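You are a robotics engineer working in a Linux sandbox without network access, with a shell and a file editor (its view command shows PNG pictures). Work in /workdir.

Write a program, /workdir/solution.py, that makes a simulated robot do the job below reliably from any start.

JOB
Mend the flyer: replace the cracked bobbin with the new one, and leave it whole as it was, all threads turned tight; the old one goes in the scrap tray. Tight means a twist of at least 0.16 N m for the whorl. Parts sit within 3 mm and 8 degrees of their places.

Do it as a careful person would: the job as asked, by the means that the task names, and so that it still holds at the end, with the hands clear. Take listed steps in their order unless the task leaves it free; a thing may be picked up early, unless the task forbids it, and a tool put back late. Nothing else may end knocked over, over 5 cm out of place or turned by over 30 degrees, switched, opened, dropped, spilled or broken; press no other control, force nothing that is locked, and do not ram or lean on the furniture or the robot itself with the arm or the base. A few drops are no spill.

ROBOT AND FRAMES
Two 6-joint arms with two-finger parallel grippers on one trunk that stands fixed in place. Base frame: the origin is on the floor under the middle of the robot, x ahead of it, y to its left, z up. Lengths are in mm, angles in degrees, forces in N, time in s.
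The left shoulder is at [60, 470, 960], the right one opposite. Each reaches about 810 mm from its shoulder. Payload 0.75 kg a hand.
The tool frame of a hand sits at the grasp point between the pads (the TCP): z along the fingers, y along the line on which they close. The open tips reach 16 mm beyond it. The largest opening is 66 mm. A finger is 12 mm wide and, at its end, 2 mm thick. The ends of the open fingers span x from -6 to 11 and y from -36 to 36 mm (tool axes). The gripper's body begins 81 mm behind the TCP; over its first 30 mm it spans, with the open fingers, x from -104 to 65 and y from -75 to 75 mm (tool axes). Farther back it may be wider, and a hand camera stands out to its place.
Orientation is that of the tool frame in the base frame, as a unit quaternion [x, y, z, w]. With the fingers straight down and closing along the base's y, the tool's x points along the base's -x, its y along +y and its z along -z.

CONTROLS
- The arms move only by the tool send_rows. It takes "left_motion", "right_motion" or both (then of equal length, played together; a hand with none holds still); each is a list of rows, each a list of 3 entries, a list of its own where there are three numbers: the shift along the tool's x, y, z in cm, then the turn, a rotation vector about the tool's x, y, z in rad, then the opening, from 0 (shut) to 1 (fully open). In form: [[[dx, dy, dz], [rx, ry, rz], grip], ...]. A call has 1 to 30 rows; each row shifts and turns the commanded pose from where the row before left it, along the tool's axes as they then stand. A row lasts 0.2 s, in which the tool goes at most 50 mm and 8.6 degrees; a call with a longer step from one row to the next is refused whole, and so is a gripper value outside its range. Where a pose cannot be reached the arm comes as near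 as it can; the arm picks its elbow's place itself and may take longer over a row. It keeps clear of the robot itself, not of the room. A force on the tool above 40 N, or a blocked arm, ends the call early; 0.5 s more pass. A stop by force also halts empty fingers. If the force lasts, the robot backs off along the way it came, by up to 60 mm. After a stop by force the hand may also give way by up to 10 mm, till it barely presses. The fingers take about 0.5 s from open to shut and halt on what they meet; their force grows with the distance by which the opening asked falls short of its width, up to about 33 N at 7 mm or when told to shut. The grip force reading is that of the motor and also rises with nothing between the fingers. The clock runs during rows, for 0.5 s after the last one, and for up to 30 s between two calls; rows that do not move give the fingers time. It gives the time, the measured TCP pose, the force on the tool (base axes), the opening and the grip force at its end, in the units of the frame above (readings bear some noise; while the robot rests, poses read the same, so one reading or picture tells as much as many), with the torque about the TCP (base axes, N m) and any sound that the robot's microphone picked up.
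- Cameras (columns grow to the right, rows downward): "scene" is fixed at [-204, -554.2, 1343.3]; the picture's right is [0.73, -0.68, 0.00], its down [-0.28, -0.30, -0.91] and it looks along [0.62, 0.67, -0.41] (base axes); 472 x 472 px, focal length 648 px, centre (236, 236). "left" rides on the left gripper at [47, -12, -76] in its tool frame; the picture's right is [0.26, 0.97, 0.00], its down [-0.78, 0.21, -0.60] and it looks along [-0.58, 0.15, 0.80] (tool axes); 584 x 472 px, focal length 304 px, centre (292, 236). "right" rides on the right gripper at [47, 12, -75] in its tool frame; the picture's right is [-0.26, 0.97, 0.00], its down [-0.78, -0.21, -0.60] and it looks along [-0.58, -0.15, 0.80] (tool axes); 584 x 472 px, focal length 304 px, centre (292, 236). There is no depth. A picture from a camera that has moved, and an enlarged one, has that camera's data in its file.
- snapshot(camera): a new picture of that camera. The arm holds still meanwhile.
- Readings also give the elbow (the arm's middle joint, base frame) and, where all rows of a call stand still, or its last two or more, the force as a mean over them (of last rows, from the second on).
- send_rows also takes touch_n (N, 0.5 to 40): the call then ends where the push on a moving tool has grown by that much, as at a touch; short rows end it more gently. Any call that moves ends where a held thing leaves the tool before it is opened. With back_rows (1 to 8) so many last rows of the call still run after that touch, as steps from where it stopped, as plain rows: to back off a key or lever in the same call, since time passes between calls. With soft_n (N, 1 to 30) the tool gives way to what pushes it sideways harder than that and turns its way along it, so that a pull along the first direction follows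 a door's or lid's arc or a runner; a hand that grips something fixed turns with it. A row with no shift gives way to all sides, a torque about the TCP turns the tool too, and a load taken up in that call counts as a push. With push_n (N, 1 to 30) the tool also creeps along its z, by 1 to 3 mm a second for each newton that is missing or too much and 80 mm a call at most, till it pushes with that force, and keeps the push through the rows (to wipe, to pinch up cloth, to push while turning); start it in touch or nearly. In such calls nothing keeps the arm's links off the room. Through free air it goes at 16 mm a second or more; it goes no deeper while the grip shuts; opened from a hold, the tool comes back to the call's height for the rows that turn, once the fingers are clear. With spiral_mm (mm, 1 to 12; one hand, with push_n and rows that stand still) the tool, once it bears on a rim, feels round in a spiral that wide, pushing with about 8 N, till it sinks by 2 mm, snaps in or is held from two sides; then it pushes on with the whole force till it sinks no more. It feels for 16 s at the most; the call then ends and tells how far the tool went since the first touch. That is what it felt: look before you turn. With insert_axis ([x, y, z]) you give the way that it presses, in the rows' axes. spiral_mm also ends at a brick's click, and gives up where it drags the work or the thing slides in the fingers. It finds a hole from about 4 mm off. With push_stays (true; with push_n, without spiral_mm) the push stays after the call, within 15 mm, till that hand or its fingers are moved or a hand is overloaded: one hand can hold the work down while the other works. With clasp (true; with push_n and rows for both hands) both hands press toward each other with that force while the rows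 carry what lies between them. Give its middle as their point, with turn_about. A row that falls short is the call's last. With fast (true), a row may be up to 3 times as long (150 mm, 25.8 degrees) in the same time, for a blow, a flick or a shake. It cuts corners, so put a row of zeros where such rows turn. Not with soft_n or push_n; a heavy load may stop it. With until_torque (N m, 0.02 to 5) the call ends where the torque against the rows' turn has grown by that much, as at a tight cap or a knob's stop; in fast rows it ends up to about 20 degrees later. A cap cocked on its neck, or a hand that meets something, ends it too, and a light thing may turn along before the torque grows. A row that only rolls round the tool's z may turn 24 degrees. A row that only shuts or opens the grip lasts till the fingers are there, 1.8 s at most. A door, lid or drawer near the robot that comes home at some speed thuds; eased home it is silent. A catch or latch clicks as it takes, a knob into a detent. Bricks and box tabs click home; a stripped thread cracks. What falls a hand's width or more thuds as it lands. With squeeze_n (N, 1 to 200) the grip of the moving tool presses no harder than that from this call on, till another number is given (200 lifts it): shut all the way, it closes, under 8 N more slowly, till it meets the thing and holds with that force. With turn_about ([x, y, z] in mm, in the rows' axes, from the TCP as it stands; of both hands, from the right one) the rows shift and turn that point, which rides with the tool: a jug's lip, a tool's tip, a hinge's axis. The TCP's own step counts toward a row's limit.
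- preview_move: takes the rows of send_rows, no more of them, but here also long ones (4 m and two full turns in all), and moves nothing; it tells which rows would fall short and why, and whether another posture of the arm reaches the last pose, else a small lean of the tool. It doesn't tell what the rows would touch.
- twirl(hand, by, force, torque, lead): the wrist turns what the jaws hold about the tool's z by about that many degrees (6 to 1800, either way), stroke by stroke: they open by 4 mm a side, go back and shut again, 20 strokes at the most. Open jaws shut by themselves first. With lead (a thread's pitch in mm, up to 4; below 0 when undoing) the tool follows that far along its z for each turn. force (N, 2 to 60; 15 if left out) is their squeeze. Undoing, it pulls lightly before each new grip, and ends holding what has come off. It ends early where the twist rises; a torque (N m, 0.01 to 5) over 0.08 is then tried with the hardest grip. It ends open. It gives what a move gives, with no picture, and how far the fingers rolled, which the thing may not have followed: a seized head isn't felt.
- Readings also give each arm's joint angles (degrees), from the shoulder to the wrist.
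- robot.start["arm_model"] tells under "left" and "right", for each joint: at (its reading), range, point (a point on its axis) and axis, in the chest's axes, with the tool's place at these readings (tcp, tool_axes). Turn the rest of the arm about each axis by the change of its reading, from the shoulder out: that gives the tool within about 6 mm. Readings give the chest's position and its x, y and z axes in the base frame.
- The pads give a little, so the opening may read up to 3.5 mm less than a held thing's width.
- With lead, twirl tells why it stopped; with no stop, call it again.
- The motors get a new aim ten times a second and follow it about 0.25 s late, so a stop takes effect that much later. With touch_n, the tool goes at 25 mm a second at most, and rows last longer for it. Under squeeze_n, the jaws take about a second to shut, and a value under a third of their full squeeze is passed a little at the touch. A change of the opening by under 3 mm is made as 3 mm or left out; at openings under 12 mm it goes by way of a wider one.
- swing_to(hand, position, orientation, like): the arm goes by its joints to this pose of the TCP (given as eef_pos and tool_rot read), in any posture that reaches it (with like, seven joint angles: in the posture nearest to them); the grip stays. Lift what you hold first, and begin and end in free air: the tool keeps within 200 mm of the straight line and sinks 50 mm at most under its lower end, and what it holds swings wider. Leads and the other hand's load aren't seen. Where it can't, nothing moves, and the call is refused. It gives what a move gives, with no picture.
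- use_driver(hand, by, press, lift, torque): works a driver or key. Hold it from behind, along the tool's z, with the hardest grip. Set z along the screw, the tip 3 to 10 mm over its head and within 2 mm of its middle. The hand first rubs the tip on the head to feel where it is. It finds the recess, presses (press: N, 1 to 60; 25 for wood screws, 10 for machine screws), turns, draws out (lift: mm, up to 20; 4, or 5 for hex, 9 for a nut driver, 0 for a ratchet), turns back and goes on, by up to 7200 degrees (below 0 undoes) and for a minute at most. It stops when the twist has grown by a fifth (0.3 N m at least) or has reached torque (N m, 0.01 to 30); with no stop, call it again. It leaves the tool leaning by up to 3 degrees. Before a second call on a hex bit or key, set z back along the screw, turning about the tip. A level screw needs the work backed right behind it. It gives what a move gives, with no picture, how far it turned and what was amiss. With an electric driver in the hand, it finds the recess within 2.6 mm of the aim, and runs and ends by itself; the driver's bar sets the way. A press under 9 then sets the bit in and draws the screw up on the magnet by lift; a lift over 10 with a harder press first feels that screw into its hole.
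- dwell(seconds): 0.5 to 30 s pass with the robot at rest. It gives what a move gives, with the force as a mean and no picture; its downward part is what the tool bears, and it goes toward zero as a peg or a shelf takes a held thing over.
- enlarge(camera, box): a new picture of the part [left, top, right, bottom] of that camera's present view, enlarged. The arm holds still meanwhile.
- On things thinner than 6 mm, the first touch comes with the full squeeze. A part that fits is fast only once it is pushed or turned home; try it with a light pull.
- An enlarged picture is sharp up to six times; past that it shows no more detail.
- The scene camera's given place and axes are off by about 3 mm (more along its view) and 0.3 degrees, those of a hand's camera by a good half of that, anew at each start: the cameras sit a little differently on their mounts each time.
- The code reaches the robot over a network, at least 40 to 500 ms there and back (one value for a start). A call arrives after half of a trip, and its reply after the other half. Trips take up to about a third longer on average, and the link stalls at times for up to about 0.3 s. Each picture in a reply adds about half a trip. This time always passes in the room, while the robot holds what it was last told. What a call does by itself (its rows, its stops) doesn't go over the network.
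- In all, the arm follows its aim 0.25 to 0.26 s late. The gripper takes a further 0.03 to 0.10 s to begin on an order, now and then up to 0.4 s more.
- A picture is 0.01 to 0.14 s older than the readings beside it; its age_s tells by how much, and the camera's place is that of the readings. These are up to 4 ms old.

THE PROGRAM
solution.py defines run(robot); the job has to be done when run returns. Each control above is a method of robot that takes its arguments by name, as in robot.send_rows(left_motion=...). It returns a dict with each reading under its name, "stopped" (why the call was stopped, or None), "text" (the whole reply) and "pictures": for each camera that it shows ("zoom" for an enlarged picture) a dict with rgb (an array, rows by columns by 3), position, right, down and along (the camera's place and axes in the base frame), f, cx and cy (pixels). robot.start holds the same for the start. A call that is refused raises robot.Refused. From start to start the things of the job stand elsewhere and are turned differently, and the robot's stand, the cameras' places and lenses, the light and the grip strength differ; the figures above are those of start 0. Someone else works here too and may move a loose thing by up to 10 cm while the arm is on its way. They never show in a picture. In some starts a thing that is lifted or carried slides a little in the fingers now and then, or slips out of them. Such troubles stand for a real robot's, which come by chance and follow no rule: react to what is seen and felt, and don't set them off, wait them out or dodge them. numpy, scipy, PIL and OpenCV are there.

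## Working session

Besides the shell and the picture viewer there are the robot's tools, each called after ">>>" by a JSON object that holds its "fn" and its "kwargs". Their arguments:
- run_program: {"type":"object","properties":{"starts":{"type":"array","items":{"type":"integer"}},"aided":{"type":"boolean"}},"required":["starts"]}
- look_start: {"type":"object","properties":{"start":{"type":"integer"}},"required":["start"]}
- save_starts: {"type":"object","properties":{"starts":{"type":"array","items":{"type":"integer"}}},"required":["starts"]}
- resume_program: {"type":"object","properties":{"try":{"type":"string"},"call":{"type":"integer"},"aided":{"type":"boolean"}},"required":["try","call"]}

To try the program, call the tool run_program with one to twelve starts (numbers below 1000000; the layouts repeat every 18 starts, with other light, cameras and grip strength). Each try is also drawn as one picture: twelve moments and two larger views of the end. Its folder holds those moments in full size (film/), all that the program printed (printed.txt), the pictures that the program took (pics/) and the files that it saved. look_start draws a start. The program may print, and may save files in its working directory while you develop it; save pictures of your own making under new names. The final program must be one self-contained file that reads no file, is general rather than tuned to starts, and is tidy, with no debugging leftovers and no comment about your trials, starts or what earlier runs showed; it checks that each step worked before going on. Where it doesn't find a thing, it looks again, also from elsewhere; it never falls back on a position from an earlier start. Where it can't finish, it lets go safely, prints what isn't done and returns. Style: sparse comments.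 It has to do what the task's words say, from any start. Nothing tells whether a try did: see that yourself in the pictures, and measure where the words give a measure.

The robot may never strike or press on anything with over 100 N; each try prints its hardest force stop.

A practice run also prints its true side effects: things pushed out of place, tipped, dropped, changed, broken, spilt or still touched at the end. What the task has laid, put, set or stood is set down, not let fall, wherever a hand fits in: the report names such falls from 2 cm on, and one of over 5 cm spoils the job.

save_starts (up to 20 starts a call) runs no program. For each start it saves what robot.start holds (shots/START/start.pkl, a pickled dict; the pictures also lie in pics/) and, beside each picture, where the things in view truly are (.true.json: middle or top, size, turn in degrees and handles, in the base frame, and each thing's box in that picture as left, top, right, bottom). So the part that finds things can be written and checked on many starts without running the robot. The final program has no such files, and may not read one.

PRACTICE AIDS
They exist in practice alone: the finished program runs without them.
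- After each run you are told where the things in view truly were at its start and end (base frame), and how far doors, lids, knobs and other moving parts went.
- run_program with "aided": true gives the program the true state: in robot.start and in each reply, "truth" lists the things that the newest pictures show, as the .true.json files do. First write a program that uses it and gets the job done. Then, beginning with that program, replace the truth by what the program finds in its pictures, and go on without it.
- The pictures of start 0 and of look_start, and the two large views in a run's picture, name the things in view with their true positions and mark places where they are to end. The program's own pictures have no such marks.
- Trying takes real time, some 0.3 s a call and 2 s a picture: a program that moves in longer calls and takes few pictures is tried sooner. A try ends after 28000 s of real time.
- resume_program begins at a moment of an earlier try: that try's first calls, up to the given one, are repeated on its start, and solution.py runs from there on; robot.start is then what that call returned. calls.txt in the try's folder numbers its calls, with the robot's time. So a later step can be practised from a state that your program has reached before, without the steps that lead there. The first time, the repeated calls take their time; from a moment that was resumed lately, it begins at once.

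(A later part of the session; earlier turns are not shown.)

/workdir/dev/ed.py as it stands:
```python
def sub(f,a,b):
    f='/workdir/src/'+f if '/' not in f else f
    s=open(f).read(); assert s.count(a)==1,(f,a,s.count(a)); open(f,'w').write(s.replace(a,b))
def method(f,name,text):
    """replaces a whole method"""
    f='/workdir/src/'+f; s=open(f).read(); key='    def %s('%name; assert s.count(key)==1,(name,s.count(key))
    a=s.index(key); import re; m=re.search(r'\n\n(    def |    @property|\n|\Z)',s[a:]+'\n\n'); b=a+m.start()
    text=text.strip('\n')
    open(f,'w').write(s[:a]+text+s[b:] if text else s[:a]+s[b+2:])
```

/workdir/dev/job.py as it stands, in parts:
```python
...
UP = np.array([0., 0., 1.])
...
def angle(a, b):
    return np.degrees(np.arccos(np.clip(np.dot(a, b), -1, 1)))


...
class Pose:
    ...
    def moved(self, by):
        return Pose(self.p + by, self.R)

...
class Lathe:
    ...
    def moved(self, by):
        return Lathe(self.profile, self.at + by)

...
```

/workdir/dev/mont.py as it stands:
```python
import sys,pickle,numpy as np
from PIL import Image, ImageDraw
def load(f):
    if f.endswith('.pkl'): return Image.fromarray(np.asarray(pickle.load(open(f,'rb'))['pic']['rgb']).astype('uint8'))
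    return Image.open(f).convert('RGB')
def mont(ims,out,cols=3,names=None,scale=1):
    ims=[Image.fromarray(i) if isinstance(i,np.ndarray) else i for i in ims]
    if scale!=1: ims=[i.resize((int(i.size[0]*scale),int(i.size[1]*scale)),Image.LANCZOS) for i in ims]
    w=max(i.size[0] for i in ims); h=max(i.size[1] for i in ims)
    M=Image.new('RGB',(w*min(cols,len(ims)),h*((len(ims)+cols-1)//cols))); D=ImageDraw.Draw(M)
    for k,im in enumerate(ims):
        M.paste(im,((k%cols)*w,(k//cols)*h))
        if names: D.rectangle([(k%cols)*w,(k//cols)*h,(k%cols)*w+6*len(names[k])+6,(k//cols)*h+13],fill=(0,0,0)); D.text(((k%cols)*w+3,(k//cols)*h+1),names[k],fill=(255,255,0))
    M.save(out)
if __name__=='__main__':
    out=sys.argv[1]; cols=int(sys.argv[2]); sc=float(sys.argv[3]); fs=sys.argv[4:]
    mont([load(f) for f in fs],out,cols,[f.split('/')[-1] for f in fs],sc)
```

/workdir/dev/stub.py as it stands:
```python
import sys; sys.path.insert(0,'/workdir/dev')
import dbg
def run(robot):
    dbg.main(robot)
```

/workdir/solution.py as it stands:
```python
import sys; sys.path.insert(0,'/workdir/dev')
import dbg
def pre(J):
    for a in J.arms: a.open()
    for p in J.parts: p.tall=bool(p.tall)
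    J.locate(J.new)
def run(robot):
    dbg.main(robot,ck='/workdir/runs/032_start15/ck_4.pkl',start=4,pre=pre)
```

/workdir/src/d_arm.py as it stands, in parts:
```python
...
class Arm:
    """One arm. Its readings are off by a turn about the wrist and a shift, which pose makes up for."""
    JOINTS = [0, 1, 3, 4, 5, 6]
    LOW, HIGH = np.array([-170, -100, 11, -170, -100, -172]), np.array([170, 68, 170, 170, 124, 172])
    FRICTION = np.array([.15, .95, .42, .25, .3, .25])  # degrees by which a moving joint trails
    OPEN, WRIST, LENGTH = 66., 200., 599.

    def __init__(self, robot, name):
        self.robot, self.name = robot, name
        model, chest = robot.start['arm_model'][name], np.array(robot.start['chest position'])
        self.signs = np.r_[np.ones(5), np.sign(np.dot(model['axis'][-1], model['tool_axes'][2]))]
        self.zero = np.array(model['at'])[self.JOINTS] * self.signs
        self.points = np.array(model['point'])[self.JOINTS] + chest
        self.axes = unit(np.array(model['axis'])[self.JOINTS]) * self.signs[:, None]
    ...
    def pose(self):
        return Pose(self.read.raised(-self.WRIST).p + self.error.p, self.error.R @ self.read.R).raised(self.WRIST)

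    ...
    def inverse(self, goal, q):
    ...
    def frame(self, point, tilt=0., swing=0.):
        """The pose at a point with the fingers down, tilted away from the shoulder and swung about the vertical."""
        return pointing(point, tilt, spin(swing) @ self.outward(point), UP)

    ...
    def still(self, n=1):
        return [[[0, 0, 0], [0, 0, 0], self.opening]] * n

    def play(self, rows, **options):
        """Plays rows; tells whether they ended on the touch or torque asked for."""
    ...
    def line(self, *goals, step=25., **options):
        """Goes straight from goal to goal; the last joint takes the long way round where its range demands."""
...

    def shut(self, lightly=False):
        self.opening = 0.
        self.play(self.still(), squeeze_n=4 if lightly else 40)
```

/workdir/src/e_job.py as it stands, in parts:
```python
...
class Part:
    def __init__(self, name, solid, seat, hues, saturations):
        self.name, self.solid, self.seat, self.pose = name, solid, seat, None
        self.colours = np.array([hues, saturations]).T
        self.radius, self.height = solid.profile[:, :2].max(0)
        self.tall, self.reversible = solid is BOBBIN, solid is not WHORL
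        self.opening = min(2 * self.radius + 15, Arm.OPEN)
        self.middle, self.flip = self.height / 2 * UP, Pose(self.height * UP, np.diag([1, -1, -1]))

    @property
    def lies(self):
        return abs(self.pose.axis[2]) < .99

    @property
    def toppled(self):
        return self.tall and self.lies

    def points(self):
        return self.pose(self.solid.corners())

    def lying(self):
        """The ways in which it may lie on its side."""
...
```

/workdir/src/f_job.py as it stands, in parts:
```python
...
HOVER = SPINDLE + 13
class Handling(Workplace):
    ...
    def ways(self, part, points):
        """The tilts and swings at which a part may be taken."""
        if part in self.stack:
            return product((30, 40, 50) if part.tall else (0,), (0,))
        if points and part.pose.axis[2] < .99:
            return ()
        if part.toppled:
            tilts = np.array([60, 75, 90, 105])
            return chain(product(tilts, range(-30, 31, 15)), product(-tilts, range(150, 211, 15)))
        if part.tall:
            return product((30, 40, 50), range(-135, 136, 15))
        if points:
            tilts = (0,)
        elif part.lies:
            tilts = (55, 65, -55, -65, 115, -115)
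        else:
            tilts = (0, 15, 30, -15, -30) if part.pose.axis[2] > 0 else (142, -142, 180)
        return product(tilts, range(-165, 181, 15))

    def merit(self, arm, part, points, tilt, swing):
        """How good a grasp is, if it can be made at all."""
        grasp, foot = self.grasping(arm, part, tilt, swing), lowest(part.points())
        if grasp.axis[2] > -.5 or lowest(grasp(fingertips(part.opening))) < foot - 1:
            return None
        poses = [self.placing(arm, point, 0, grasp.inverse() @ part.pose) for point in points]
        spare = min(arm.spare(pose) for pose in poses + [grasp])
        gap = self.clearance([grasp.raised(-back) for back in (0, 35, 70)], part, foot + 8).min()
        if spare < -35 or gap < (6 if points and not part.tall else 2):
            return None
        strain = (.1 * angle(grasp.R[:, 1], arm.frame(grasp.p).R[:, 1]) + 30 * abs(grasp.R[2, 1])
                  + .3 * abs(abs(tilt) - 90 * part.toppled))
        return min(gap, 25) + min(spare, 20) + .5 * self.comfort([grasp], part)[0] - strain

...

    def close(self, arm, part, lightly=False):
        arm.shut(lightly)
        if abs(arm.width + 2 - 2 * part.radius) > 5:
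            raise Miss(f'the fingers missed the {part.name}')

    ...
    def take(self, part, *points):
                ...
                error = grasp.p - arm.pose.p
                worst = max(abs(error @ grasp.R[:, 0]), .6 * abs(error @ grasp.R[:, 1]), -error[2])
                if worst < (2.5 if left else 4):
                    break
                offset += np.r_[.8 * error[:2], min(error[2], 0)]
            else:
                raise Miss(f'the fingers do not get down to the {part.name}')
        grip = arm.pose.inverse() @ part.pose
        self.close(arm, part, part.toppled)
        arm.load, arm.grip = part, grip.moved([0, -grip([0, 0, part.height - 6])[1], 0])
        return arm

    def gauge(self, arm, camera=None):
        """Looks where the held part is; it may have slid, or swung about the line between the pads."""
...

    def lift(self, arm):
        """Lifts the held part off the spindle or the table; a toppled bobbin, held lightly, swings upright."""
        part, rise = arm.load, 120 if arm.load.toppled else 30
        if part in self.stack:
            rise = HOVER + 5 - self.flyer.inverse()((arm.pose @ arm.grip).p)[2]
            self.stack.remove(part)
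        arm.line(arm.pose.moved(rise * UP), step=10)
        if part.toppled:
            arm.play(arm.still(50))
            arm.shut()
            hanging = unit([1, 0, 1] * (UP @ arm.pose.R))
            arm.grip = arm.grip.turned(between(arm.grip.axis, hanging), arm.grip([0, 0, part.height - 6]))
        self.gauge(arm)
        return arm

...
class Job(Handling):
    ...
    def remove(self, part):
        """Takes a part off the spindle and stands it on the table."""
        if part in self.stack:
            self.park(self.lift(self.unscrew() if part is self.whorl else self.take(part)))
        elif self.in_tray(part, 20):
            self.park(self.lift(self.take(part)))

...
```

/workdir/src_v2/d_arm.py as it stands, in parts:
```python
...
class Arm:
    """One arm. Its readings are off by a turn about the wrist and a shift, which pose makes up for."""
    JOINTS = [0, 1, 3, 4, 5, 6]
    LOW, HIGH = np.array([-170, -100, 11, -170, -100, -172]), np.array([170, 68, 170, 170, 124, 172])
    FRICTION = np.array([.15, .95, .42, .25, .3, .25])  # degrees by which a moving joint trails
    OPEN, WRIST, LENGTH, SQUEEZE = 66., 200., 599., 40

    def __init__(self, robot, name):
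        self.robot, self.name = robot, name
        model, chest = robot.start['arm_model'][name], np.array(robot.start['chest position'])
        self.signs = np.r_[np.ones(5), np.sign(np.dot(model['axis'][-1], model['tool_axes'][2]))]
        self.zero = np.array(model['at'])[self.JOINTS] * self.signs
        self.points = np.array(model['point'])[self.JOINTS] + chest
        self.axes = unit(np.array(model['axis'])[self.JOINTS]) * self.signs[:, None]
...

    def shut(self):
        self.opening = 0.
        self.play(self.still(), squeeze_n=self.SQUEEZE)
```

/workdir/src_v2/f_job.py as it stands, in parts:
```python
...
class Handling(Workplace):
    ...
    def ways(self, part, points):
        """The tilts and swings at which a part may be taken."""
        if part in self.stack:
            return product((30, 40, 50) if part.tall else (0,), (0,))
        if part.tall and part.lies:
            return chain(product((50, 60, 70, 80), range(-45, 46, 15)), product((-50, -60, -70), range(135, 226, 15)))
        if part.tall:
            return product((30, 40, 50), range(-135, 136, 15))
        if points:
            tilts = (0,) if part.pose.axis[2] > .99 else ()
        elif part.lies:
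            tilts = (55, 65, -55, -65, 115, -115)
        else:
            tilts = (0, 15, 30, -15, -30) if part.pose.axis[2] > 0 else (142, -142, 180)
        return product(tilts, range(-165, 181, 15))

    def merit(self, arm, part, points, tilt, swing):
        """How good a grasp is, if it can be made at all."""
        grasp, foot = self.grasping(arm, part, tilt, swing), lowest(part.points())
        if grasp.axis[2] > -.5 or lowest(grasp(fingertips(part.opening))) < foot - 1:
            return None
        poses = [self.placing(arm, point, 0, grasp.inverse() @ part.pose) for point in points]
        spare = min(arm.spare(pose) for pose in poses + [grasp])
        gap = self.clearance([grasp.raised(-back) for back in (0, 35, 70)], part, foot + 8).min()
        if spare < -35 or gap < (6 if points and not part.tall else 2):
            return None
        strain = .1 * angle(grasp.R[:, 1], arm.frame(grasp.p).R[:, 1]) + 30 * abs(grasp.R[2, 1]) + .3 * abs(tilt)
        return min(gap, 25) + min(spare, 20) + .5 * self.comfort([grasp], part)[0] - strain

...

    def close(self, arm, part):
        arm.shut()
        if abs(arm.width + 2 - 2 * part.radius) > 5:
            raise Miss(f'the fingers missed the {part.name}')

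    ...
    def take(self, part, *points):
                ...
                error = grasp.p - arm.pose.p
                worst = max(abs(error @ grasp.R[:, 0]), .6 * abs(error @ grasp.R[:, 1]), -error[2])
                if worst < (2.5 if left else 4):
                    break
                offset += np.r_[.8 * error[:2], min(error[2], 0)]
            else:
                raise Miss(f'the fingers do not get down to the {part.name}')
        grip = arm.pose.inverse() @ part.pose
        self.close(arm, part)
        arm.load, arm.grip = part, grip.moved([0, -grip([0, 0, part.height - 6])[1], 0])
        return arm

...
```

>>> {"fn": "resume_program", "kwargs": {"try": "032_start14", "call": 216, "aided": true}}

```text
start 14: the program ran to its end; ended at 724 s after 250 calls; force stops 0; side effects: none; picture: runs/037_start14/film.png
truly, at the start (base frame, mm): new bobbin middle [534.0, 238.0, 830.0], turned 157.0 degrees; leather collar middle [430.0, 160.0, 945.0], turned -90.0 degrees; whorl middle [430.0, 160.0, 963.0], turned -90.0 degrees; cracked bobbin middle [430.0, 160.0, 888.0], turned -90.0 degrees; scrap tray inside top [415.0, -5.0, 784.0], turned -90.0 degrees; scrap tray middle [415.0, -5.0, 795.0], turned -90.0 degrees; cake of yarn middle [480.0, -185.0, 807.0], turned -90.0 degrees; cake of yarn middle [440.0, -305.0, 807.0], turned -90.0 degrees; yarn winder crank middle [650.0, -65.0, 882.0], turned to 0.0 degrees (shut 0.0, open 360.0)
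truly, at the end (base frame, mm): new bobbin middle [429.0, 160.0, 888.0], turned -40.0 degrees; leather collar middle [430.0, 160.0, 945.0], turned 31.0 degrees; whorl middle [430.0, 160.0, 963.0], turned 106.0 degrees; cracked bobbin middle [419.0, 1.0, 834.0], turned -48.0 degrees; scrap tray inside top [415.0, -5.0, 784.0], turned -90.0 degrees
truly, parts that move: yarn winder crank turns from 0 (shut) to 360 (open) degrees: 0 at the start, 0 to 0 on the way, 0 at the end; fifth handwork table drawer slides from 0 (shut) to 340 (open) mm: 0 at the start, 0 to 0 on the way, 0 at the end
DONE
```

```bash
cd /workdir; grep -v "    ~ " runs/037_start14/log.txt | cut -c1-170 | sed -n 28,42p; sed -i 's/032_start14/032_start15/' solution.py
```

```text
[189 375s] < close w 53.1 grip N 4.4 (array([49.31,  1.6 , 81.45]), array([-0.49, -0.02, -0.87]))
[189 375s] > lift left
[194 391s] f194_13 solids 1 score 0.09 p [631.08 301.61 829.97] d [ 0.99  3.23 -0.12] rot [-14.75 -16.13 132.46]
[195 391s] f195_14 solids 1 score 0.10 p [633.45 293.54 836.14] d [ 3.35 -4.84  6.04] rot [-21.57 -11.04 132.93]
[196 391s] f196_15 solids 1 score 0.12 p [637.12 293.58 820.29] d [ 7.03 -4.8  -9.8 ] rot [-13.97 -11.84 133.  ]
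[197 391s] f197_16 solids 1 score 0.13 p [628.51 304.09 824.39] d [ 19.68 -28.56 -14.07] rot [-17.12 -32.   136.06]
[198 391s] f198_17 solids 1 score 0.67 p [656.64 238.13 851.11] d [  9.37 -23.87  12.16] rot [-49.1   17.53 123.95]
[198 391s] < lift w 52.5 grip N 22.3 (array([-20.08,   0.03,  96.24]), array([ 0.19,  0.  , -0.98]))
[198 391s] > park left
[198 391s] > free_spot left
[198 391s] < free_spot (array([464.53, 328.78, 781.9 ]), 0)
[200 401s] f200_18 solids 1 score 0.21 p [477.17 327.79 915.35] d [12.32 -1.34  1.15] rot [-10.68   1.23 178.23]
[201 401s] f201_19 solids 1 score 0.28 p [475.91 330.37 923.24] d [11.05  1.24  9.04] rot [-10.58  -2.67 178.24]
[202 401s] f202_20 solids 1 score 0.30 p [476.66 322.44 920.21] d [11.8  -6.69  6.  ] rot [-11.16   4.36 178.17]
[203 401s] f203_21 solids 1 score 0.66 p [422.78 343.48 921.54] d [-2.32  0.44 -0.26] rot [ 40.83 -13.72 173.41]
```

>>> {"fn": "resume_program", "kwargs": {"try": "032_start15", "call": 182, "aided": true}}

```text
start 15: the program ran to its end; ended at 403 s after 64 calls; force stops 0; side effects: flyer old was dropped, not set down; picture: runs/038_start15/film.png
truly, at the start (base frame, mm): new bobbin middle [523.0, 186.0, 830.0], turned 21.0 degrees; leather collar middle [430.0, 60.0, 945.0], turned -90.0 degrees; whorl middle [430.0, 60.0, 963.0], turned -90.0 degrees; cracked bobbin middle [430.0, 60.0, 888.0], turned -90.0 degrees; scrap tray inside top [415.0, -105.0, 784.0], turned -90.0 degrees; scrap tray middle [415.0, -105.0, 795.0], turned -90.0 degrees; cake of yarn middle [480.0, -285.0, 807.0], turned -90.0 degrees; woven place mat middle [510.0, 374.0, 781.0], its own corners [[661.0, 318.0, 781.0], [660.0, 320.0, 783.0], [363.0, 322.0, 783.0], [361.0, 321.0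, 781.0]], 52% lying open; yarn winder crank middle [650.0, -165.0, 882.0], turned to 0.0 degrees (shut 0.0, open 360.0)
truly, at the end (base frame, mm): new bobbin middle [513.0, 14.0, 807.0], turned 25.0 degrees; leather collar middle [366.0, 145.0, 792.0], turned 173.0 degrees; whorl middle [389.0, 256.0, 790.0], turned 13.0 degrees; cracked bobbin middle [432.0, -119.0, 811.0], turned 3.0 degrees; scrap tray inside top [415.0, -106.0, 784.0], turned -90.0 degrees
truly, parts that move: yarn winder crank turns from 0 (shut) to 360 (open) degrees: 0 at the start, 0 to 0 on the way, 0 at the end; fifth handwork table drawer slides from 0 (shut) to 340 (open) mm: 0 at the start, 0 to 0 on the way, 0 at the end; fourth handwork table drawer slides from 0 (shut) to 340 (open) mm: 0 at the start, 0 to 0 on the way, 0 at the end; third handwork table drawer slides from 0 (shut) to 340 (open) mm: 0 at the start, 0 to 0 on the way, 0 at the end
Trying again: no hand can get at the new bobbin.
Trying again: no hand can get at the new bobbin.
Trying again: no hand can get at the new bobbin.
Trying again: no hand can get at the new bobbin.
GIVE UP no hand can get at the new bobbin
```

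```bash
cd /workdir; grep -v "    ~ " runs/038_start15/log.txt | cut -c1-170 | sed -n 14,48p
```

```text
[173 328s] ==== STEP 4 fit the new bobbin
[173 328s] > take new bobbin [429.6  60.7 980.4]
[173 328s] > plan new bobbin 
[173 328s] < plan None
[173 328s] > take new bobbin
[173 328s] > plan new bobbin 
[173 328s] < plan None
[173 328s] ! take no hand can get at the new bobbin
[173 328s] ! take no hand can get at the new bobbin
[173 328s] > let_go 
[175 340s] > locate new bobbin
[177 343s] f177_11 solids 9 score 0.30 p [429.65  60.92 840.66] d [0.07 0.2  0.21] rot [ 0.04 -0.09  0.04]
[178 343s] f178_12 solids 9 score 0.25 p [425.9   46.92 843.85] d [ -3.68 -13.8    3.4 ] rot [ 0.51 -0.09 -1.65]
[179 343s] f179_13 solids 9 score 0.26 p [432.31  50.66 845.82] d [  2.73 -10.06   5.38] rot [-2.16 -1.87  0.73]
[180 343s] f180_14 solids 9 score 0.33 p [434.47  49.48 848.98] d [  4.89 -11.24   8.54] rot [-1.26 -1.82  4.49]
[182 349s] f182_15 solids 8 score 0.70 p [429.51  60.61 840.25] d [-0.06 -0.11 -0.19] rot [-0.    0.   -0.12]
[183 353s] > find new bobbin
[184 353s] f184_16 solids 1 score 0.72 p [491.45  61.42 808.4 ] d [-0.06 -0.18  0.11] rot [ 50.67  79.27 -50.67]
[184 353s] < find [512.45  16.04 808.4 ] [ 0.42 -0.91  0.  ] ([513.0, 14.0, 807.0], 25.0, 90)
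[184 353s] > take new bobbin [429.6  60.7 980.4]
[184 353s] > plan new bobbin 
[184 353s] < plan None
[184 353s] > take new bobbin
[184 353s] > plan new bobbin 
[184 353s] < plan None
[184 353s] ! take no hand can get at the new bobbin
[184 353s] ! take no hand can get at the new bobbin
[184 353s] > let_go 
[186 356s] > locate new bobbin
[188 359s] f188_17 solids 9 score 0.29 p [429.93  60.23 840.31] d [ 0.36 -0.48 -0.13] rot [ 0.05  0.08 -0.25]
[189 359s] f189_18 solids 9 score 0.31 p [431.04  58.23 839.41] d [ 1.46 -2.48 -1.04] rot [-0.15  0.46 -0.24]
[190 359s] f190_19 solids 9 score 0.29 p [433.52  55.24 849.11] d [ 3.94 -5.48  8.66] rot [-0.55  0.98 -1.43]
[191 359s] f191_20 solids 9 score 0.32 p [443.22  48.01 848.01] d [ 13.64 -12.71   7.56] rot [ 0.73 -1.17 -4.36]
[193 364s] f193_21 solids 8 score 0.71 p [429.93  60.73 840.73] d [0.36 0.01 0.28] rot [-0.02 -0.04 -0.11]
[194 368s] > find new bobbin
```

```bash
cd /workdir; ls runs/037_start14/pics | head -40 | tr '\n' ' '; ls runs/037_start14/film; python3 dev/mont.py /tmp/m.png 3 0.8 runs/037_start14/f181_10.jpg runs/037_start14/f185_11.jpg runs/037_start14/f198_17.jpg runs/038_start15/f184_16.jpg runs/032_start15/f200_68.jpg runs/037_start14/film/$(ls runs/037_start14/film | sed -n 2p)
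```

```text
259_zoom.json 259_zoom.png 260_zoom.json 260_zoom.png 261_zoom.json 261_zoom.png 262_zoom.json 262_zoom.png 264_zoom.json 264_zoom.png 267_zoom.json 267_zoom.png 268_scene.json 268_scene.png 269_zoom.json 269_zoom.png 270_zoom.json 270_zoom.png 271_zoom.json 271_zoom.png 272_zoom.json 272_zoom.png 276_zoom.json 276_zoom.png 278_zoom.json 278_zoom.png 286_zoom.json 286_zoom.png 287_zoom.json 287_zoom.png 288_zoom.json 288_zoom.png 289_zoom.json 289_zoom.png 290_zoom.json 290_zoom.png 293_zoom.json 293_zoom.png 294_zoom.json 294_zoom.png 00_339s.png
01_357s.png
02_379s.png
03_401s.png
04_423s.png
05_471s.png
06_502s.png
07_558s.png
08_589s.png
09_621s.png
10_689s.png
11_724s.png
```

View /tmp/m.png

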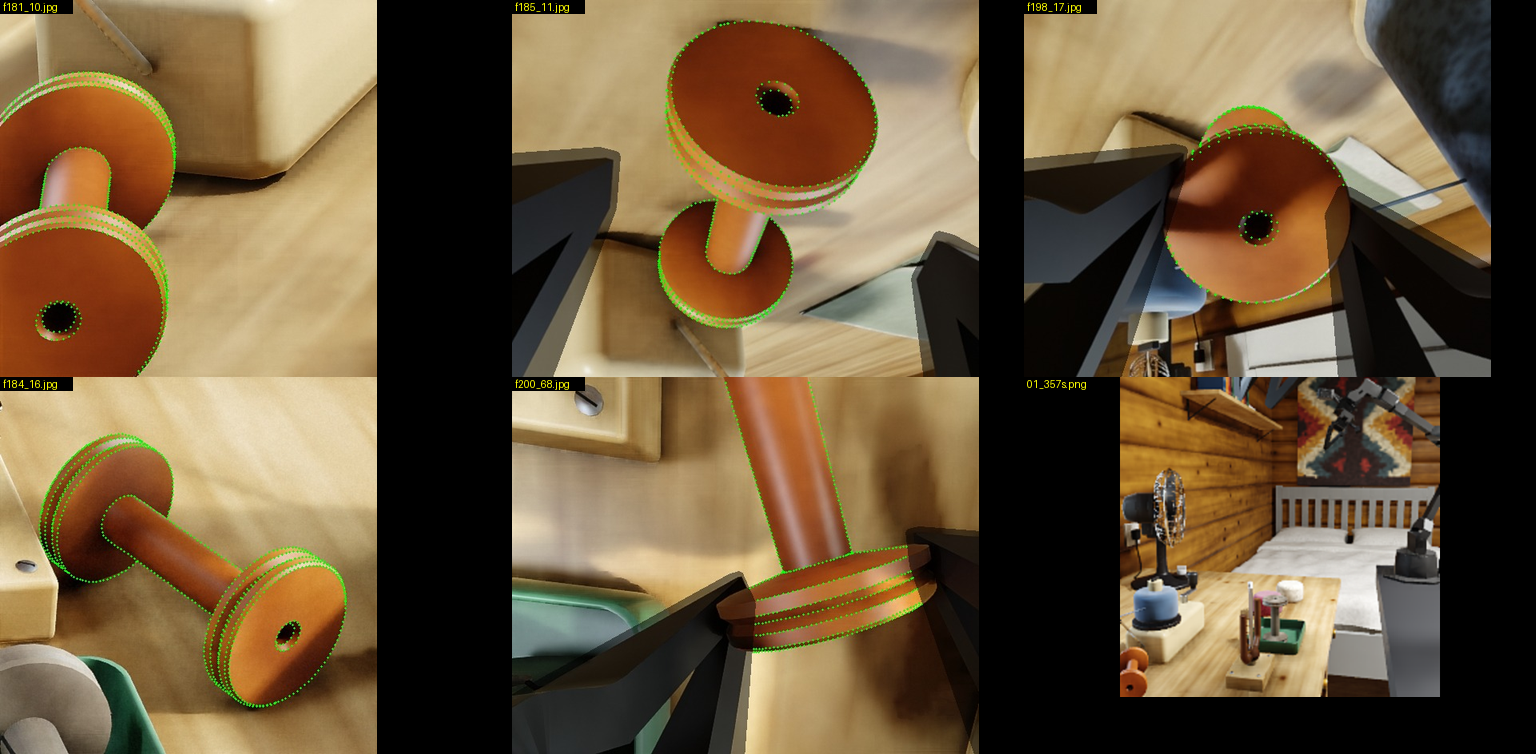

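```bash
cd /workdir; cat > /tmp/e.py <<'EOF'
import sys; sys.path.insert(0,'dev')
from ed import *
sub('d_arm.py','''    def shut(self, lightly=False):
        self.opening = 0.
        self.play(self.still(), squeeze_n=4 if lightly else 40)''','''    def shut(self):
        self.opening = 0.
        self.play(self.still(), squeeze_n=self.SQUEEZE)''')
sub('d_arm.py','''    OPEN, WRIST, LENGTH = 66., 200., 599.''','''    OPEN, WRIST, LENGTH, SQUEEZE = 66., 200., 599., 40''')
sub('e_job.py','''    @property
    def toppled(self):
        return self.tall and self.lies

''','')
sub('f_job.py','''        if part.toppled:
            tilts = np.array([60, 75, 90, 105])
            return chain(product(tilts, range(-30, 31, 15)), product(-tilts, range(150, 211, 15)))
''','''        if part.tall and part.lies:
            return chain(product((50, 60, 70, 80), range(-45, 46, 15)), product((-50, -60, -70), range(135, 226, 15)))
''')
sub('f_job.py','''        strain = (.1 * angle(grasp.R[:, 1], arm.frame(grasp.p).R[:, 1]) + 30 * abs(grasp.R[2, 1])
                  + .3 * abs(abs(tilt) - 90 * part.toppled))
''','''        strain = .1 * angle(grasp.R[:, 1], arm.frame(grasp.p).R[:, 1]) + 30 * abs(grasp.R[2, 1]) + .3 * abs(tilt)
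''')
sub('f_job.py','''    def close(self, arm, part, lightly=False):
        arm.shut(lightly)
''','''    def close(self, arm, part):
        arm.shut()
''')
sub('f_job.py','''        self.close(arm, part, part.toppled)
''','''        self.close(arm, part)
''')
method('f_job.py','lift','''    def lift(self, arm):
        """Lifts the held part off the spindle or the table."""
        part, rise = arm.load, 30
        if part in self.stack:
            rise = HOVER + 5 - self.flyer.inverse()((arm.pose @ arm.grip).p)[2]
            self.stack.remove(part)
        arm.line(arm.pose.moved(rise * UP), step=10)
        self.gauge(arm)
        return arm
''')
EOF
python3 /tmp/e.py && python3 dev/build.py; diff -r src_v2 src
```

```text
diff -r src_v2/a_geometry.py src/a_geometry.py
82a83,85
>     def turned(self, Q, pivot):
>         return Pose(pivot + Q @ (self.p - pivot), Q @ self.R)
> 
diff -r src_v2/d_arm.py src/d_arm.py
94,95c94
<             Q = turn(way * min(.05, -self.spare(pose) / self.WRIST))
<             pose = Pose(pivot + Q @ (pose.p - pivot), Q @ pose.R)
---
>             pose = pose.turned(turn(way * min(.05, -self.spare(pose) / self.WRIST)), pivot)
diff -r src_v2/e_job.py src/e_job.py
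13c13
<         self.tall, self.reversible = self.height > 2 * self.radius, solid is not WHORL
---
>         self.tall, self.reversible = solid is BOBBIN, solid is not WHORL
41,42c41
<             R = between(pose.axis, np.sign(pose.axis[2]) * UP) @ pose.R
<             pose = Pose(pose(2 * self.middle), R) @ Pose(-2 * self.middle)
---
>             pose = pose.turned(between(pose.axis, np.sign(pose.axis[2]) * UP), pose(2 * self.middle))
107c106
<             points = hand_points(arm.width)
---
>             low = lowest(pose(hand_points(arm.width)))
109,110c108,109
<                 points = np.vstack([points, arm.grip(arm.load.solid.corners())])
<             return pose.moved(UP * max(0., self.table + BLOCK + SPINDLE + 30 - lowest(pose(points))))
---
>                 low = min(low, pose.p[2] - np.linalg.norm(arm.grip(arm.load.solid.corners()), axis=1).max())
>             return pose.moved(UP * max(0., self.table + BLOCK + SPINDLE + 30 - low))
diff -r src_v2/f_job.py src/f_job.py
39a40,41
>         if points and part.pose.axis[2] < .99:
>             return ()
45c47
<             tilts = (0,) if part.pose.axis[2] > .99 else ()
---
>             tilts = (0,)
135c137
<         """Looks where the held part is."""
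---
>         """Looks where the held part is; it may have slid, or swung about the line between the pads."""
139,140c141,144
<         for shift, tilt in ((3., 2.), (6., 7.), (10., 15.)):
<             pose = self.sight(part, camera or arm.camera, guess, shift, tilt)
---
>         swings = [0, 0, 0] + [25, -25, 50, -50, 75, -75, 100, -100] * part.tall
>         for count, swing in enumerate(swings):
>             swung = guess.turned(turn(np.radians(swing) * arm.pose.R[:, 1]), arm.pose([PAD, 0, 0]))
>             pose = self.sight(part, camera or arm.camera, swung, *((3., 2.), (6., 7.), (10., 15.))[min(count, 2)])
165d168
<         self.gauge(arm)
202c205,211
<             if self.clearance([self.setting(arm, spot, swing)], arm.load)[0] > 6:
---
>             try:
>                 self.gauge(arm)
>             except Miss:
>                 if not arm.holds():
>                     raise
>             pose = self.setting(arm, spot, swing)
>             if arm.spare(pose) > -15 and self.clearance([pose], arm.load)[0] > 6:
293a303
>                 self.gauge(arm)
```

>>> {"fn": "resume_program", "kwargs": {"try": "032_start15", "call": 182, "aided": true}}

```text
start 15: the program ran to its end; ended at 1265 s after 543 calls; force stops 0; side effects: flyer old was dropped, not set down; picture: runs/039_start15/film.png
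truly, at the start (base frame, mm): new bobbin middle [523.0, 186.0, 830.0], turned 21.0 degrees; leather collar middle [430.0, 60.0, 945.0], turned -90.0 degrees; whorl middle [430.0, 60.0, 963.0], turned -90.0 degrees; cracked bobbin middle [430.0, 60.0, 888.0], turned -90.0 degrees; scrap tray inside top [415.0, -105.0, 784.0], turned -90.0 degrees; scrap tray middle [415.0, -105.0, 795.0], turned -90.0 degrees; cake of yarn middle [480.0, -285.0, 807.0], turned -90.0 degrees; woven place mat middle [510.0, 374.0, 781.0], its own corners [[661.0, 318.0, 781.0], [660.0, 320.0, 783.0], [363.0, 322.0, 783.0], [361.0, 321.0, 781.0]], 52% lying open; yarn winder crank middle [650.0, -165.0, 882.0], turned to 0.0 degrees (shut 0.0, open 360.0)
truly, at the end (base frame, mm): leather collar middle [366.0, 145.0, 792.0], turned 173.0 degrees; whorl middle [389.0, 256.0, 790.0], turned 13.0 degrees; cracked bobbin middle [432.0, -119.0, 811.0], turned 3.0 degrees; scrap tray inside top [415.0, -106.0, 784.0], turned -90.0 degrees
truly, parts that move: yarn winder crank turns from 0 (shut) to 360 (open) degrees: 0 at the start, 0 to 0 on the way, 0 at the end; fourth handwork table drawer slides from 0 (shut) to 340 (open) mm: 0 at the start, 0 to 0 on the way, 0 at the end; last handwork table drawer slides from 0 (shut) to 340 (open) mm: 0 at the start, 0 to 0 on the way, 0 at the end; fifth handwork table drawer slides from 0 (shut) to 340 (open) mm: 0 at the start, 0 to 0 on the way, 0 at the end
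Trying again: the left arm stopped in row 6 (left hand): the held thing left the tool; the commanded pose is now the measured one.
Trying again: the new bobbin is not in sight.
Trying again: the new bobbin is not in sight.
Trying again: the new bobbin is not in sight.
GIVE UP the new bobbin is not in sight
```

```bash
cd /workdir; grep -v "    ~ " runs/039_start15/log.txt | cut -c1-170 | sed -n 14,60p
```

```text
[173 328s] ==== STEP 4 fit the new bobbin
[173 328s] > take new bobbin [429.6  60.7 980.4]
[173 328s] > plan new bobbin 
[173 328s] < plan None
[173 328s] > take new bobbin
[173 328s] > plan new bobbin 
[173 328s] < plan ('right', (70, 0))
[176 345s] > aimed right new bobbin 70.0 0.0 6.0
[177 345s] f177_11 solids 1 score 0.75 p [489.78  64.35 814.54] d [-1.75  2.73  6.28] rot [ 50.73  80.39 -49.75]
[177 345s] < aimed tool off [  0.24  -2.06 -61.49]
[178 347s] > aimed right new bobbin 70.0 0.0 2.0
[179 347s] f179_12 solids 1 score 0.76 p [490.02  64.05 814.64] d [ 0.24 -0.3   0.1 ] rot [ 50.92  80.74 -49.58]
[179 347s] < aimed tool off [  2.14  -0.55 -36.  ]
[184 356s] > close right new bobbin
[185 357s] < close w 53.6 grip N 29.0 None
[185 357s] > lift right
[187 359s] f187_13 solids 1 score 0.78 p [489.88  61.34 834.48] d [-0.03 -1.18 -3.73] rot [ 50.64  80.47 -49.33]
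[187 359s] < lift w 53.6 grip N 29.0 (array([86.36, -6.68, 39.78]), array([-0.93,  0.08, -0.37]))
[187 359s] > park right
[187 359s] > free_spot right
[188 359s] < free_spot (array([344.58,  15.72, 782.44]), -45)
[191 369s] f191_14 solids 1 score 0.71 p [347.43  19.11 918.51] d [2.73 3.98 0.29] rot [ 3.5  -1.63  5.58]
[191 369s] > stand right [344.6  15.7 782.4] -45.0
[197 378s] f197_15 solids 1 score 0.71 p [346.75  17.44 779.36] d [ 0.43 -0.64 -2.04] rot [-1.32  0.29  5.92]
[197 378s] < stand [347.14  19.76 829.34] [ 0. -0.  1.] ([345.0, 24.0, 830.0], 90.0, 0)
[197 378s] > plan new bobbin 
[197 378s] < plan ('left', (30, 45))
[201 390s] > aimed left new bobbin 30.0 45.0 6.0
[202 390s] f202_16 solids 1 score 0.82 p [349.88  24.94 785.93] d [2.74 5.18 6.59] rot [-0.17 -0.94  5.92]
[202 390s] < aimed tool off [  5.39  -7.65 -56.75]
[203 392s] > aimed left new bobbin 30.0 45.0 2.0
[204 392s] f204_17 solids 1 score 0.83 p [349.55  24.45 785.82] d [ 1.33 -0.7  -0.09] rot [-0.18 -0.95  5.92]
[204 392s] < aimed tool off [ -0.84  -2.04 -33.44]
[205 394s] > close left new bobbin
[206 396s] < close w 52.8 grip N 28.8 (array([63.06, -0.26, 72.18]), array([-0.64,  0.  , -0.77]))
[206 396s] > lift left
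[208 398s] f208_18 solids 1 score 0.86 p [348.11  23.88 812.74] d [ 1.36  0.37 -0.27] rot [ 0.04 -0.93  5.73]
[208 398s] < lift w 52.8 grip N 29.0 (array([49.82,  1.3 , 82.07]), array([-0.49, -0.01, -0.87]))
[208 398s] > slip_on left 0.0
[209 400s] STOP stopped in row 6 (left hand): the held thing left the tool; the commanded pose is now the measured one
[210 401s] TEXT heard: thud
[210 401s] ! slip_on the left arm stopped in row 6 (left hand): the held thing left the tool; the commanded pose is now the measured one
[210 401s] > let_go 
[214 408s] > locate new bobbin
[216 411s] f216_19 solids 9 score 0.28 p [429.87  60.63 840.45] d [ 0.3  -0.09  0.01] rot [-0.01 -0.04 -0.02]
[217 411s] f217_20 solids 9 score 0.29 p [435.82  54.52 839.15] d [ 6.25 -6.2  -1.3 ] rot [-1.5  -1.38 -1.41]
[218 411s] f218_21 solids 9 score 0.29 p [430.22  60.14 840.67] d [ 0.64 -0.57  0.23] rot [-0.36 -0.24 -0.02]
```

```bash
cd /workdir; cp dev/stub.py solution.py
```

```text
(no output)
```

>>> {"fn": "run_program", "kwargs": {"starts": [100,101,102,103,104,105,106,107,108], "aided": true}}

```text
start 100: the program ran to its end; ended at 488 s after 295 calls; force stops 0; side effects: none; picture: runs/040_start100/film.png
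truly, at the start (base frame, mm): new bobbin middle [539.0, 173.0, 830.0], turned 106.0 degrees; leather collar middle [430.0, 160.0, 945.0], turned -90.0 degrees; whorl middle [430.0, 160.0, 963.0], turned -90.0 degrees; cracked bobbin middle [430.0, 160.0, 888.0], turned -90.0 degrees; scrap tray inside top [415.0, -5.0, 784.0], turned -90.0 degrees; cake of yarn middle [440.0, -305.0, 807.0], turned -90.0 degrees; scrap tray middle [415.0, -5.0, 795.0], turned -90.0 degrees
truly, at the end (base frame, mm): new bobbin middle [430.0, 160.0, 888.0], turned 42.0 degrees; leather collar middle [430.0, 160.0, 945.0], turned -89.0 degrees; whorl middle [430.0, 160.0, 963.0], turned 66.0 degrees; cracked bobbin middle [416.0, -6.0, 834.0], turned -78.0 degrees
truly, parts that move: yarn winder crank turns from 0 (shut) to 360 (open) degrees: 0 at the start, 0 to 0 on the way, 0 at the end; fifth handwork table drawer slides from 0 (shut) to 340 (open) mm: 0 at the start, 0 to 0 on the way, 0 at the end; fourth handwork table drawer slides from 0 (shut) to 340 (open) mm: 0 at the start, 0 to 0 on the way, 0 at the end; last handwork table drawer slides from 0 (shut) to 340 (open) mm: 0 at the start, 0 to 0 on the way, 0 at the end
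Trying again: the new bobbin is not where it was.
DONE

start 101: the program ran to its end; ended at 525 s after 279 calls; force stops 0; side effects: none; picture: runs/040_start101/film.png
truly, at the start (base frame, mm): new bobbin middle [554.0, -11.0, 830.0], turned 122.0 degrees; leather collar middle [430.0, -90.0, 945.0], turned -90.0 degrees; whorl middle [430.0, -90.0, 963.0], turned -90.0 degrees; cracked bobbin middle [430.0, -90.0, 888.0], turned -90.0 degrees; scrap tray inside top [415.0, -255.0, 784.0], turned -90.0 degrees; scrap tray middle [415.0, -255.0, 795.0], turned -90.0 degrees; cake of yarn middle [480.0, -435.0, 807.0], turned -90.0 degrees; woven place mat middle [510.0, 224.0, 781.0], its own corners [[661.0, 168.0, 781.0], [660.0, 170.0, 783.0], [363.0, 172.0, 783.0], [361.0, 171.0, 781.0]], 52% lying open; yarn winder crank middle [650.0, -315.0, 882.0], turned to 0.0 degrees (shut 0.0, open 360.0)
truly, at the end (base frame, mm): new bobbin middle [430.0, -91.0, 888.0], turned 119.0 degrees; leather collar middle [430.0, -90.0, 945.0], turned -107.0 degrees; whorl middle [430.0, -90.0, 963.0], turned 97.0 degrees; cracked bobbin middle [418.0, -257.0, 834.0], turned -109.0 degrees; scrap tray inside top [415.0, -255.0, 784.0], turned -90.0 degrees
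truly, parts that move: yarn winder crank turns from 0 (shut) to 360 (open) degrees: 0 at the start, 0 to 0 on the way, 0 at the end; fourth handwork table drawer slides from 0 (shut) to 340 (open) mm: 0 at the start, 0 to 0 on the way, 0 at the end; fifth handwork table drawer slides from 0 (shut) to 340 (open) mm: 0 at the start, 0 to 0 on the way, 0 at the end
DONE

start 102: the program ran to its end; ended at 504 s after 279 calls; force stops 0; side effects: none; picture: runs/040_start102/film.png
truly, at the start (base frame, mm): new bobbin middle [489.0, 151.0, 830.0], turned -175.0 degrees; leather collar middle [430.0, 60.0, 945.0], turned -90.0 degrees; whorl middle [430.0, 60.0, 963.0], turned -90.0 degrees; cracked bobbin middle [430.0, 60.0, 888.0], turned -90.0 degrees; scrap tray inside top [415.0, -105.0, 784.0], turned -90.0 degrees; scrap tray middle [415.0, -105.0, 795.0], turned -90.0 degrees; cake of yarn middle [480.0, -285.0, 807.0], turned -90.0 degrees; woven place mat middle [510.0, 374.0, 781.0], its own corners [[661.0, 318.0, 781.0], [660.0, 320.0, 783.0], [363.0, 322.0, 783.0], [361.0, 321.0, 781.0]], 52% lying open
truly, at the end (base frame, mm): new bobbin middle [430.0, 60.0, 888.0], turned -144.0 degrees; leather collar middle [430.0, 60.0, 945.0], turned -78.0 degrees; whorl middle [430.0, 60.0, 963.0], turned -149.0 degrees; cracked bobbin middle [415.0, -108.0, 834.0], turned -75.0 degrees; scrap tray inside top [415.0, -105.0, 784.0], turned -90.0 degrees
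truly, parts that move: yarn winder crank turns from 0 (shut) to 360 (open) degrees: 0 at the start, 0 to 0 on the way, 0 at the end; fifth handwork table drawer slides from 0 (shut) to 340 (open) mm: 0 at the start, 0 to 0 on the way, 0 at the end; fourth handwork table drawer slides from 0 (shut) to 340 (open) mm: 0 at the start, 0 to 0 on the way, 0 at the end; last handwork table drawer slides from 0 (shut) to 340 (open) mm: 0 at the start, 0 to 0 on the way, 0 at the end
DONE

start 103: the program ran to its end; ended at 474 s after 279 calls; force stops 0; side effects: none; picture: runs/040_start103/film.png
truly, at the start (base frame, mm): new bobbin middle [395.0, -6.0, 830.0], turned 129.0 degrees; leather collar middle [430.0, -90.0, 945.0], turned -90.0 degrees; whorl middle [430.0, -90.0, 963.0], turned -90.0 degrees; cracked bobbin middle [430.0, -90.0, 888.0], turned -90.0 degrees; scrap tray inside top [415.0, -255.0, 784.0], turned -90.0 degrees; scrap tray middle [415.0, -255.0, 795.0], turned -90.0 degrees; rag shuttle middle [370.0, 680.0, 787.0], turned -90.0 degrees; woven place mat middle [510.0, 224.0, 781.0], its own corners [[661.0, 168.0, 781.0], [660.0, 170.0, 783.0], [363.0, 172.0, 783.0], [361.0, 171.0, 781.0]], 52% lying open; cake of yarn middle [480.0, -435.0, 807.0], turned -90.0 degrees
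truly, at the end (base frame, mm): new bobbin middle [430.0, -90.0, 888.0], turned 111.0 degrees; leather collar middle [430.0, -89.0, 945.0], turned 84.0 degrees; whorl middle [430.0, -90.0, 963.0], turned 72.0 degrees; cracked bobbin middle [415.0, -260.0, 834.0], turned -106.0 degrees; scrap tray inside top [415.0, -255.0, 784.0], turned -90.0 degrees
truly, parts that move: fourth handwork table drawer slides from 0 (shut) to 340 (open) mm: 0 at the start, 0 to 0 on the way, 0 at the end; yarn winder crank turns from 0 (shut) to 360 (open) degrees: 0 at the start, 0 to 0 on the way, 0 at the end; fifth handwork table drawer slides from 0 (shut) to 340 (open) mm: 0 at the start, 0 to 0 on the way, 0 at the end; desk fan speed dial turns from 0 (shut) to 120 (open) degrees: 0 at the start, 0 to 0 on the way, 0 at the end
DONE

start 104: the program ran to its end; ended at 538 s after 277 calls; force stops 0; side effects: none; picture: runs/040_start104/film.png
truly, at the start (base frame, mm): new bobbin middle [534.0, 238.0, 830.0], turned 157.0 degrees; leather collar middle [430.0, 160.0, 945.0], turned -90.0 degrees; whorl middle [430.0, 160.0, 963.0], turned -90.0 degrees; cracked bobbin middle [430.0, 160.0, 888.0], turned -90.0 degrees; scrap tray inside top [415.0, -5.0, 784.0], turned -90.0 degrees; scrap tray middle [415.0, -5.0, 795.0], turned -90.0 degrees; cake of yarn middle [480.0, -185.0, 807.0], turned -90.0 degrees; cake of yarn middle [440.0, -305.0, 807.0], turned -90.0 degrees; yarn winder crank middle [650.0, -65.0, 882.0], turned to 0.0 degrees (shut 0.0, open 360.0); woven place mat middle [510.0, 474.0, 781.0], its own corners [[661.0, 418.0, 781.0], [660.0, 420.0, 783.0], [363.0, 422.0, 783.0], [361.0, 421.0, 781.0]], 52% lying open
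truly, at the end (base frame, mm): new bobbin middle [430.0, 160.0, 888.0], turned -171.0 degrees; leather collar middle [430.0, 160.0, 945.0], turned 120.0 degrees; whorl middle [430.0, 160.0, 963.0], turned 104.0 degrees; cracked bobbin middle [423.0, 0.0, 834.0], turned -76.0 degrees; scrap tray inside top [415.0, -5.0, 784.0], turned -90.0 degrees
truly, parts that move: yarn winder crank turns from 0 (shut) to 360 (open) degrees: 0 at the start, 0 to 0 on the way, 0 at the end; fifth handwork table drawer slides from 0 (shut) to 340 (open) mm: 0 at the start, 0 to 0 on the way, 0 at the end; fourth handwork table drawer slides from 0 (shut) to 340 (open) mm: 0 at the start, 0 to 0 on the way, 0 at the end; last handwork table drawer slides from 0 (shut) to 340 (open) mm: 0 at the start, 0 to 0 on the way, 0 at the end
DONE

start 105: the program ran to its end; ended at 419 s after 262 calls; force stops 0; side effects: none; picture: runs/040_start105/film.png
truly, at the start (base frame, mm): new bobbin middle [523.0, 186.0, 830.0], turned 21.0 degrees; leather collar middle [430.0, 60.0, 945.0], turned -90.0 degrees; whorl middle [430.0, 60.0, 963.0], turned -90.0 degrees; cracked bobbin middle [430.0, 60.0, 888.0], turned -90.0 degrees; scrap tray inside top [415.0, -105.0, 784.0], turned -90.0 degrees; scrap tray middle [415.0, -105.0, 795.0], turned -90.0 degrees; cake of yarn middle [480.0, -285.0, 807.0], turned -90.0 degrees; woven place mat middle [510.0, 374.0, 781.0], its own corners [[661.0, 318.0, 781.0], [660.0, 320.0, 783.0], [363.0, 322.0, 783.0], [361.0, 321.0, 781.0]], 52% lying open; yarn winder crank middle [650.0, -165.0, 882.0], turned to 0.0 degrees (shut 0.0, open 360.0)
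truly, at the end (base frame, mm): new bobbin middle [430.0, 60.0, 888.0], turned 4.0 degrees; leather collar middle [430.0, 61.0, 945.0], turned 93.0 degrees; whorl middle [430.0, 60.0, 963.0], turned 168.0 degrees; cracked bobbin middle [416.0, -103.0, 834.0], turned -75.0 degrees; scrap tray inside top [415.0, -105.0, 784.0], turned -90.0 degrees; cake of yarn middle [440.0, -405.0, 807.0], turned -90.0 degrees
truly, parts that move: yarn winder crank turns from 0 (shut) to 360 (open) degrees: 0 at the start, 0 to 0 on the way, 0 at the end; fifth handwork table drawer slides from 0 (shut) to 340 (open) mm: 0 at the start, 0 to 0 on the way, 0 at the end; fourth handwork table drawer slides from 0 (shut) to 340 (open) mm: 0 at the start, 0 to 0 on the way, 0 at the end; last handwork table drawer slides from 0 (shut) to 340 (open) mm: 0 at the start, 0 to 0 on the way, 0 at the end
DONE

start 106: the program ran to its end; ended at 444 s after 265 calls; force stops 0; side effects: none; picture: runs/040_start106/film.png
truly, at the start (base frame, mm): new bobbin middle [521.0, 171.0, 830.0], turned 121.0 degrees; leather collar middle [430.0, 60.0, 945.0], turned -90.0 degrees; whorl middle [430.0, 60.0, 963.0], turned -90.0 degrees; cracked bobbin middle [430.0, 60.0, 888.0], turned -90.0 degrees; scrap tray inside top [415.0, -105.0, 784.0], turned -90.0 degrees; scrap tray middle [415.0, -105.0, 795.0], turned -90.0 degrees; cake of yarn middle [480.0, -285.0, 807.0], turned -90.0 degrees; woven place mat middle [510.0, 374.0, 781.0], its own corners [[661.0, 318.0, 781.0], [660.0, 320.0, 783.0], [363.0, 322.0, 783.0], [361.0, 321.0, 781.0]], 52% lying open
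truly, at the end (base frame, mm): new bobbin middle [429.0, 60.0, 888.0], turned 128.0 degrees; leather collar middle [430.0, 59.0, 945.0], turned -91.0 degrees; whorl middle [430.0, 60.0, 963.0], turned -170.0 degrees; cracked bobbin middle [410.0, -108.0, 834.0], turned -75.0 degrees; scrap tray inside top [415.0, -105.0, 784.0], turned -90.0 degrees
truly, parts that move: yarn winder crank turns from 0 (shut) to 360 (open) degrees: 0 at the start, 0 to 0 on the way, 0 at the end; fifth handwork table drawer slides from 0 (shut) to 340 (open) mm: 0 at the start, 0 to 0 on the way, 0 at the end; fourth handwork table drawer slides from 0 (shut) to 340 (open) mm: 0 at the start, 0 to 0 on the way, 0 at the end; last handwork table drawer slides from 0 (shut) to 340 (open) mm: 0 at the start, 0 to 0 on the way, 0 at the end
DONE

start 107: the program ran to its end; ended at 537 s after 339 calls; force stops 0; side effects: none; picture: runs/040_start107/film.png
truly, at the start (base frame, mm): new bobbin middle [543.0, 204.0, 830.0], turned 151.0 degrees; leather collar middle [430.0, 160.0, 945.0], turned -90.0 degrees; whorl middle [430.0, 160.0, 963.0], turned -90.0 degrees; cracked bobbin middle [430.0, 160.0, 888.0], turned -90.0 degrees; scrap tray inside top [415.0, -5.0, 784.0], turned -90.0 degrees; scrap tray middle [415.0, -5.0, 795.0], turned -90.0 degrees; cake of yarn middle [480.0, -185.0, 807.0], turned -90.0 degrees; cake of yarn middle [440.0, -305.0, 807.0], turned -90.0 degrees; yarn winder crank middle [650.0, -65.0, 882.0], turned to 0.0 degrees (shut 0.0, open 360.0); woven place mat middle [510.0, 474.0, 781.0], its own corners [[661.0, 418.0, 781.0], [660.0, 420.0, 783.0], [363.0, 422.0, 783.0], [361.0, 421.0, 781.0]], 52% lying open
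truly, at the end (base frame, mm): new bobbin middle [430.0, 160.0, 888.0], turned -177.0 degrees; leather collar middle [430.0, 160.0, 945.0], turned 148.0 degrees; whorl middle [430.0, 160.0, 963.0], turned 59.0 degrees; cracked bobbin middle [411.0, 2.0, 834.0], turned -43.0 degrees
truly, parts that move: yarn winder crank turns from 0 (shut) to 360 (open) degrees: 0 at the start, 0 to 0 on the way, 0 at the end; fifth handwork table drawer slides from 0 (shut) to 340 (open) mm: 0 at the start, 0 to 0 on the way, 0 at the end; last handwork table drawer slides from 0 (shut) to 340 (open) mm: 0 at the start, 0 to 0 on the way, 0 at the end
Trying again: the left arm stopped in row 4 (left hand): the held thing left the tool; the commanded pose is now the measured one.
Trying again: the left arm stopped in row 6 (left hand): the held thing left the tool; the commanded pose is now the measured one.
DONE

start 108: the program ran to its end; ended at 476 s after 268 calls; force stops 0; side effects: none; picture: runs/040_start108/film.png
truly, at the start (base frame, mm): new bobbin middle [338.0, 13.0, 830.0], turned 169.0 degrees; leather collar middle [430.0, 60.0, 945.0], turned -90.0 degrees; whorl middle [430.0, 60.0, 963.0], turned -90.0 degrees; cracked bobbin middle [430.0, 60.0, 888.0], turned -90.0 degrees; scrap tray inside top [415.0, -105.0, 784.0], turned -90.0 degrees; scrap tray middle [415.0, -105.0, 795.0], turned -90.0 degrees; cake of yarn middle [480.0, -285.0, 807.0], turned -90.0 degrees
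truly, at the end (base frame, mm): new bobbin middle [430.0, 59.0, 888.0], turned 134.0 degrees; leather collar middle [430.0, 60.0, 945.0], turned -87.0 degrees; whorl middle [430.0, 60.0, 963.0], turned 61.0 degrees; cracked bobbin middle [411.0, -111.0, 834.0], turned -76.0 degrees; scrap tray inside top [415.0, -105.0, 784.0], turned -90.0 degrees
truly, parts that move: yarn winder crank turns from 0 (shut) to 360 (open) degrees: 0 at the start, 0 to 0 on the way, 0 at the end; fifth handwork table drawer slides from 0 (shut) to 340 (open) mm: 0 at the start, 0 to 0 on the way, 0 at the end; fourth handwork table drawer slides from 0 (shut) to 340 (open) mm: 0 at the start, 0 to 0 on the way, 0 at the end; third handwork table drawer slides from 0 (shut) to 340 (open) mm: 0 at the start, 0 to 0 on the way, 0 at the end; last handwork table drawer slides from 0 (shut) to 340 (open) mm: 0 at the start, 0 to 0 on the way, 0 at the end
DONE
```

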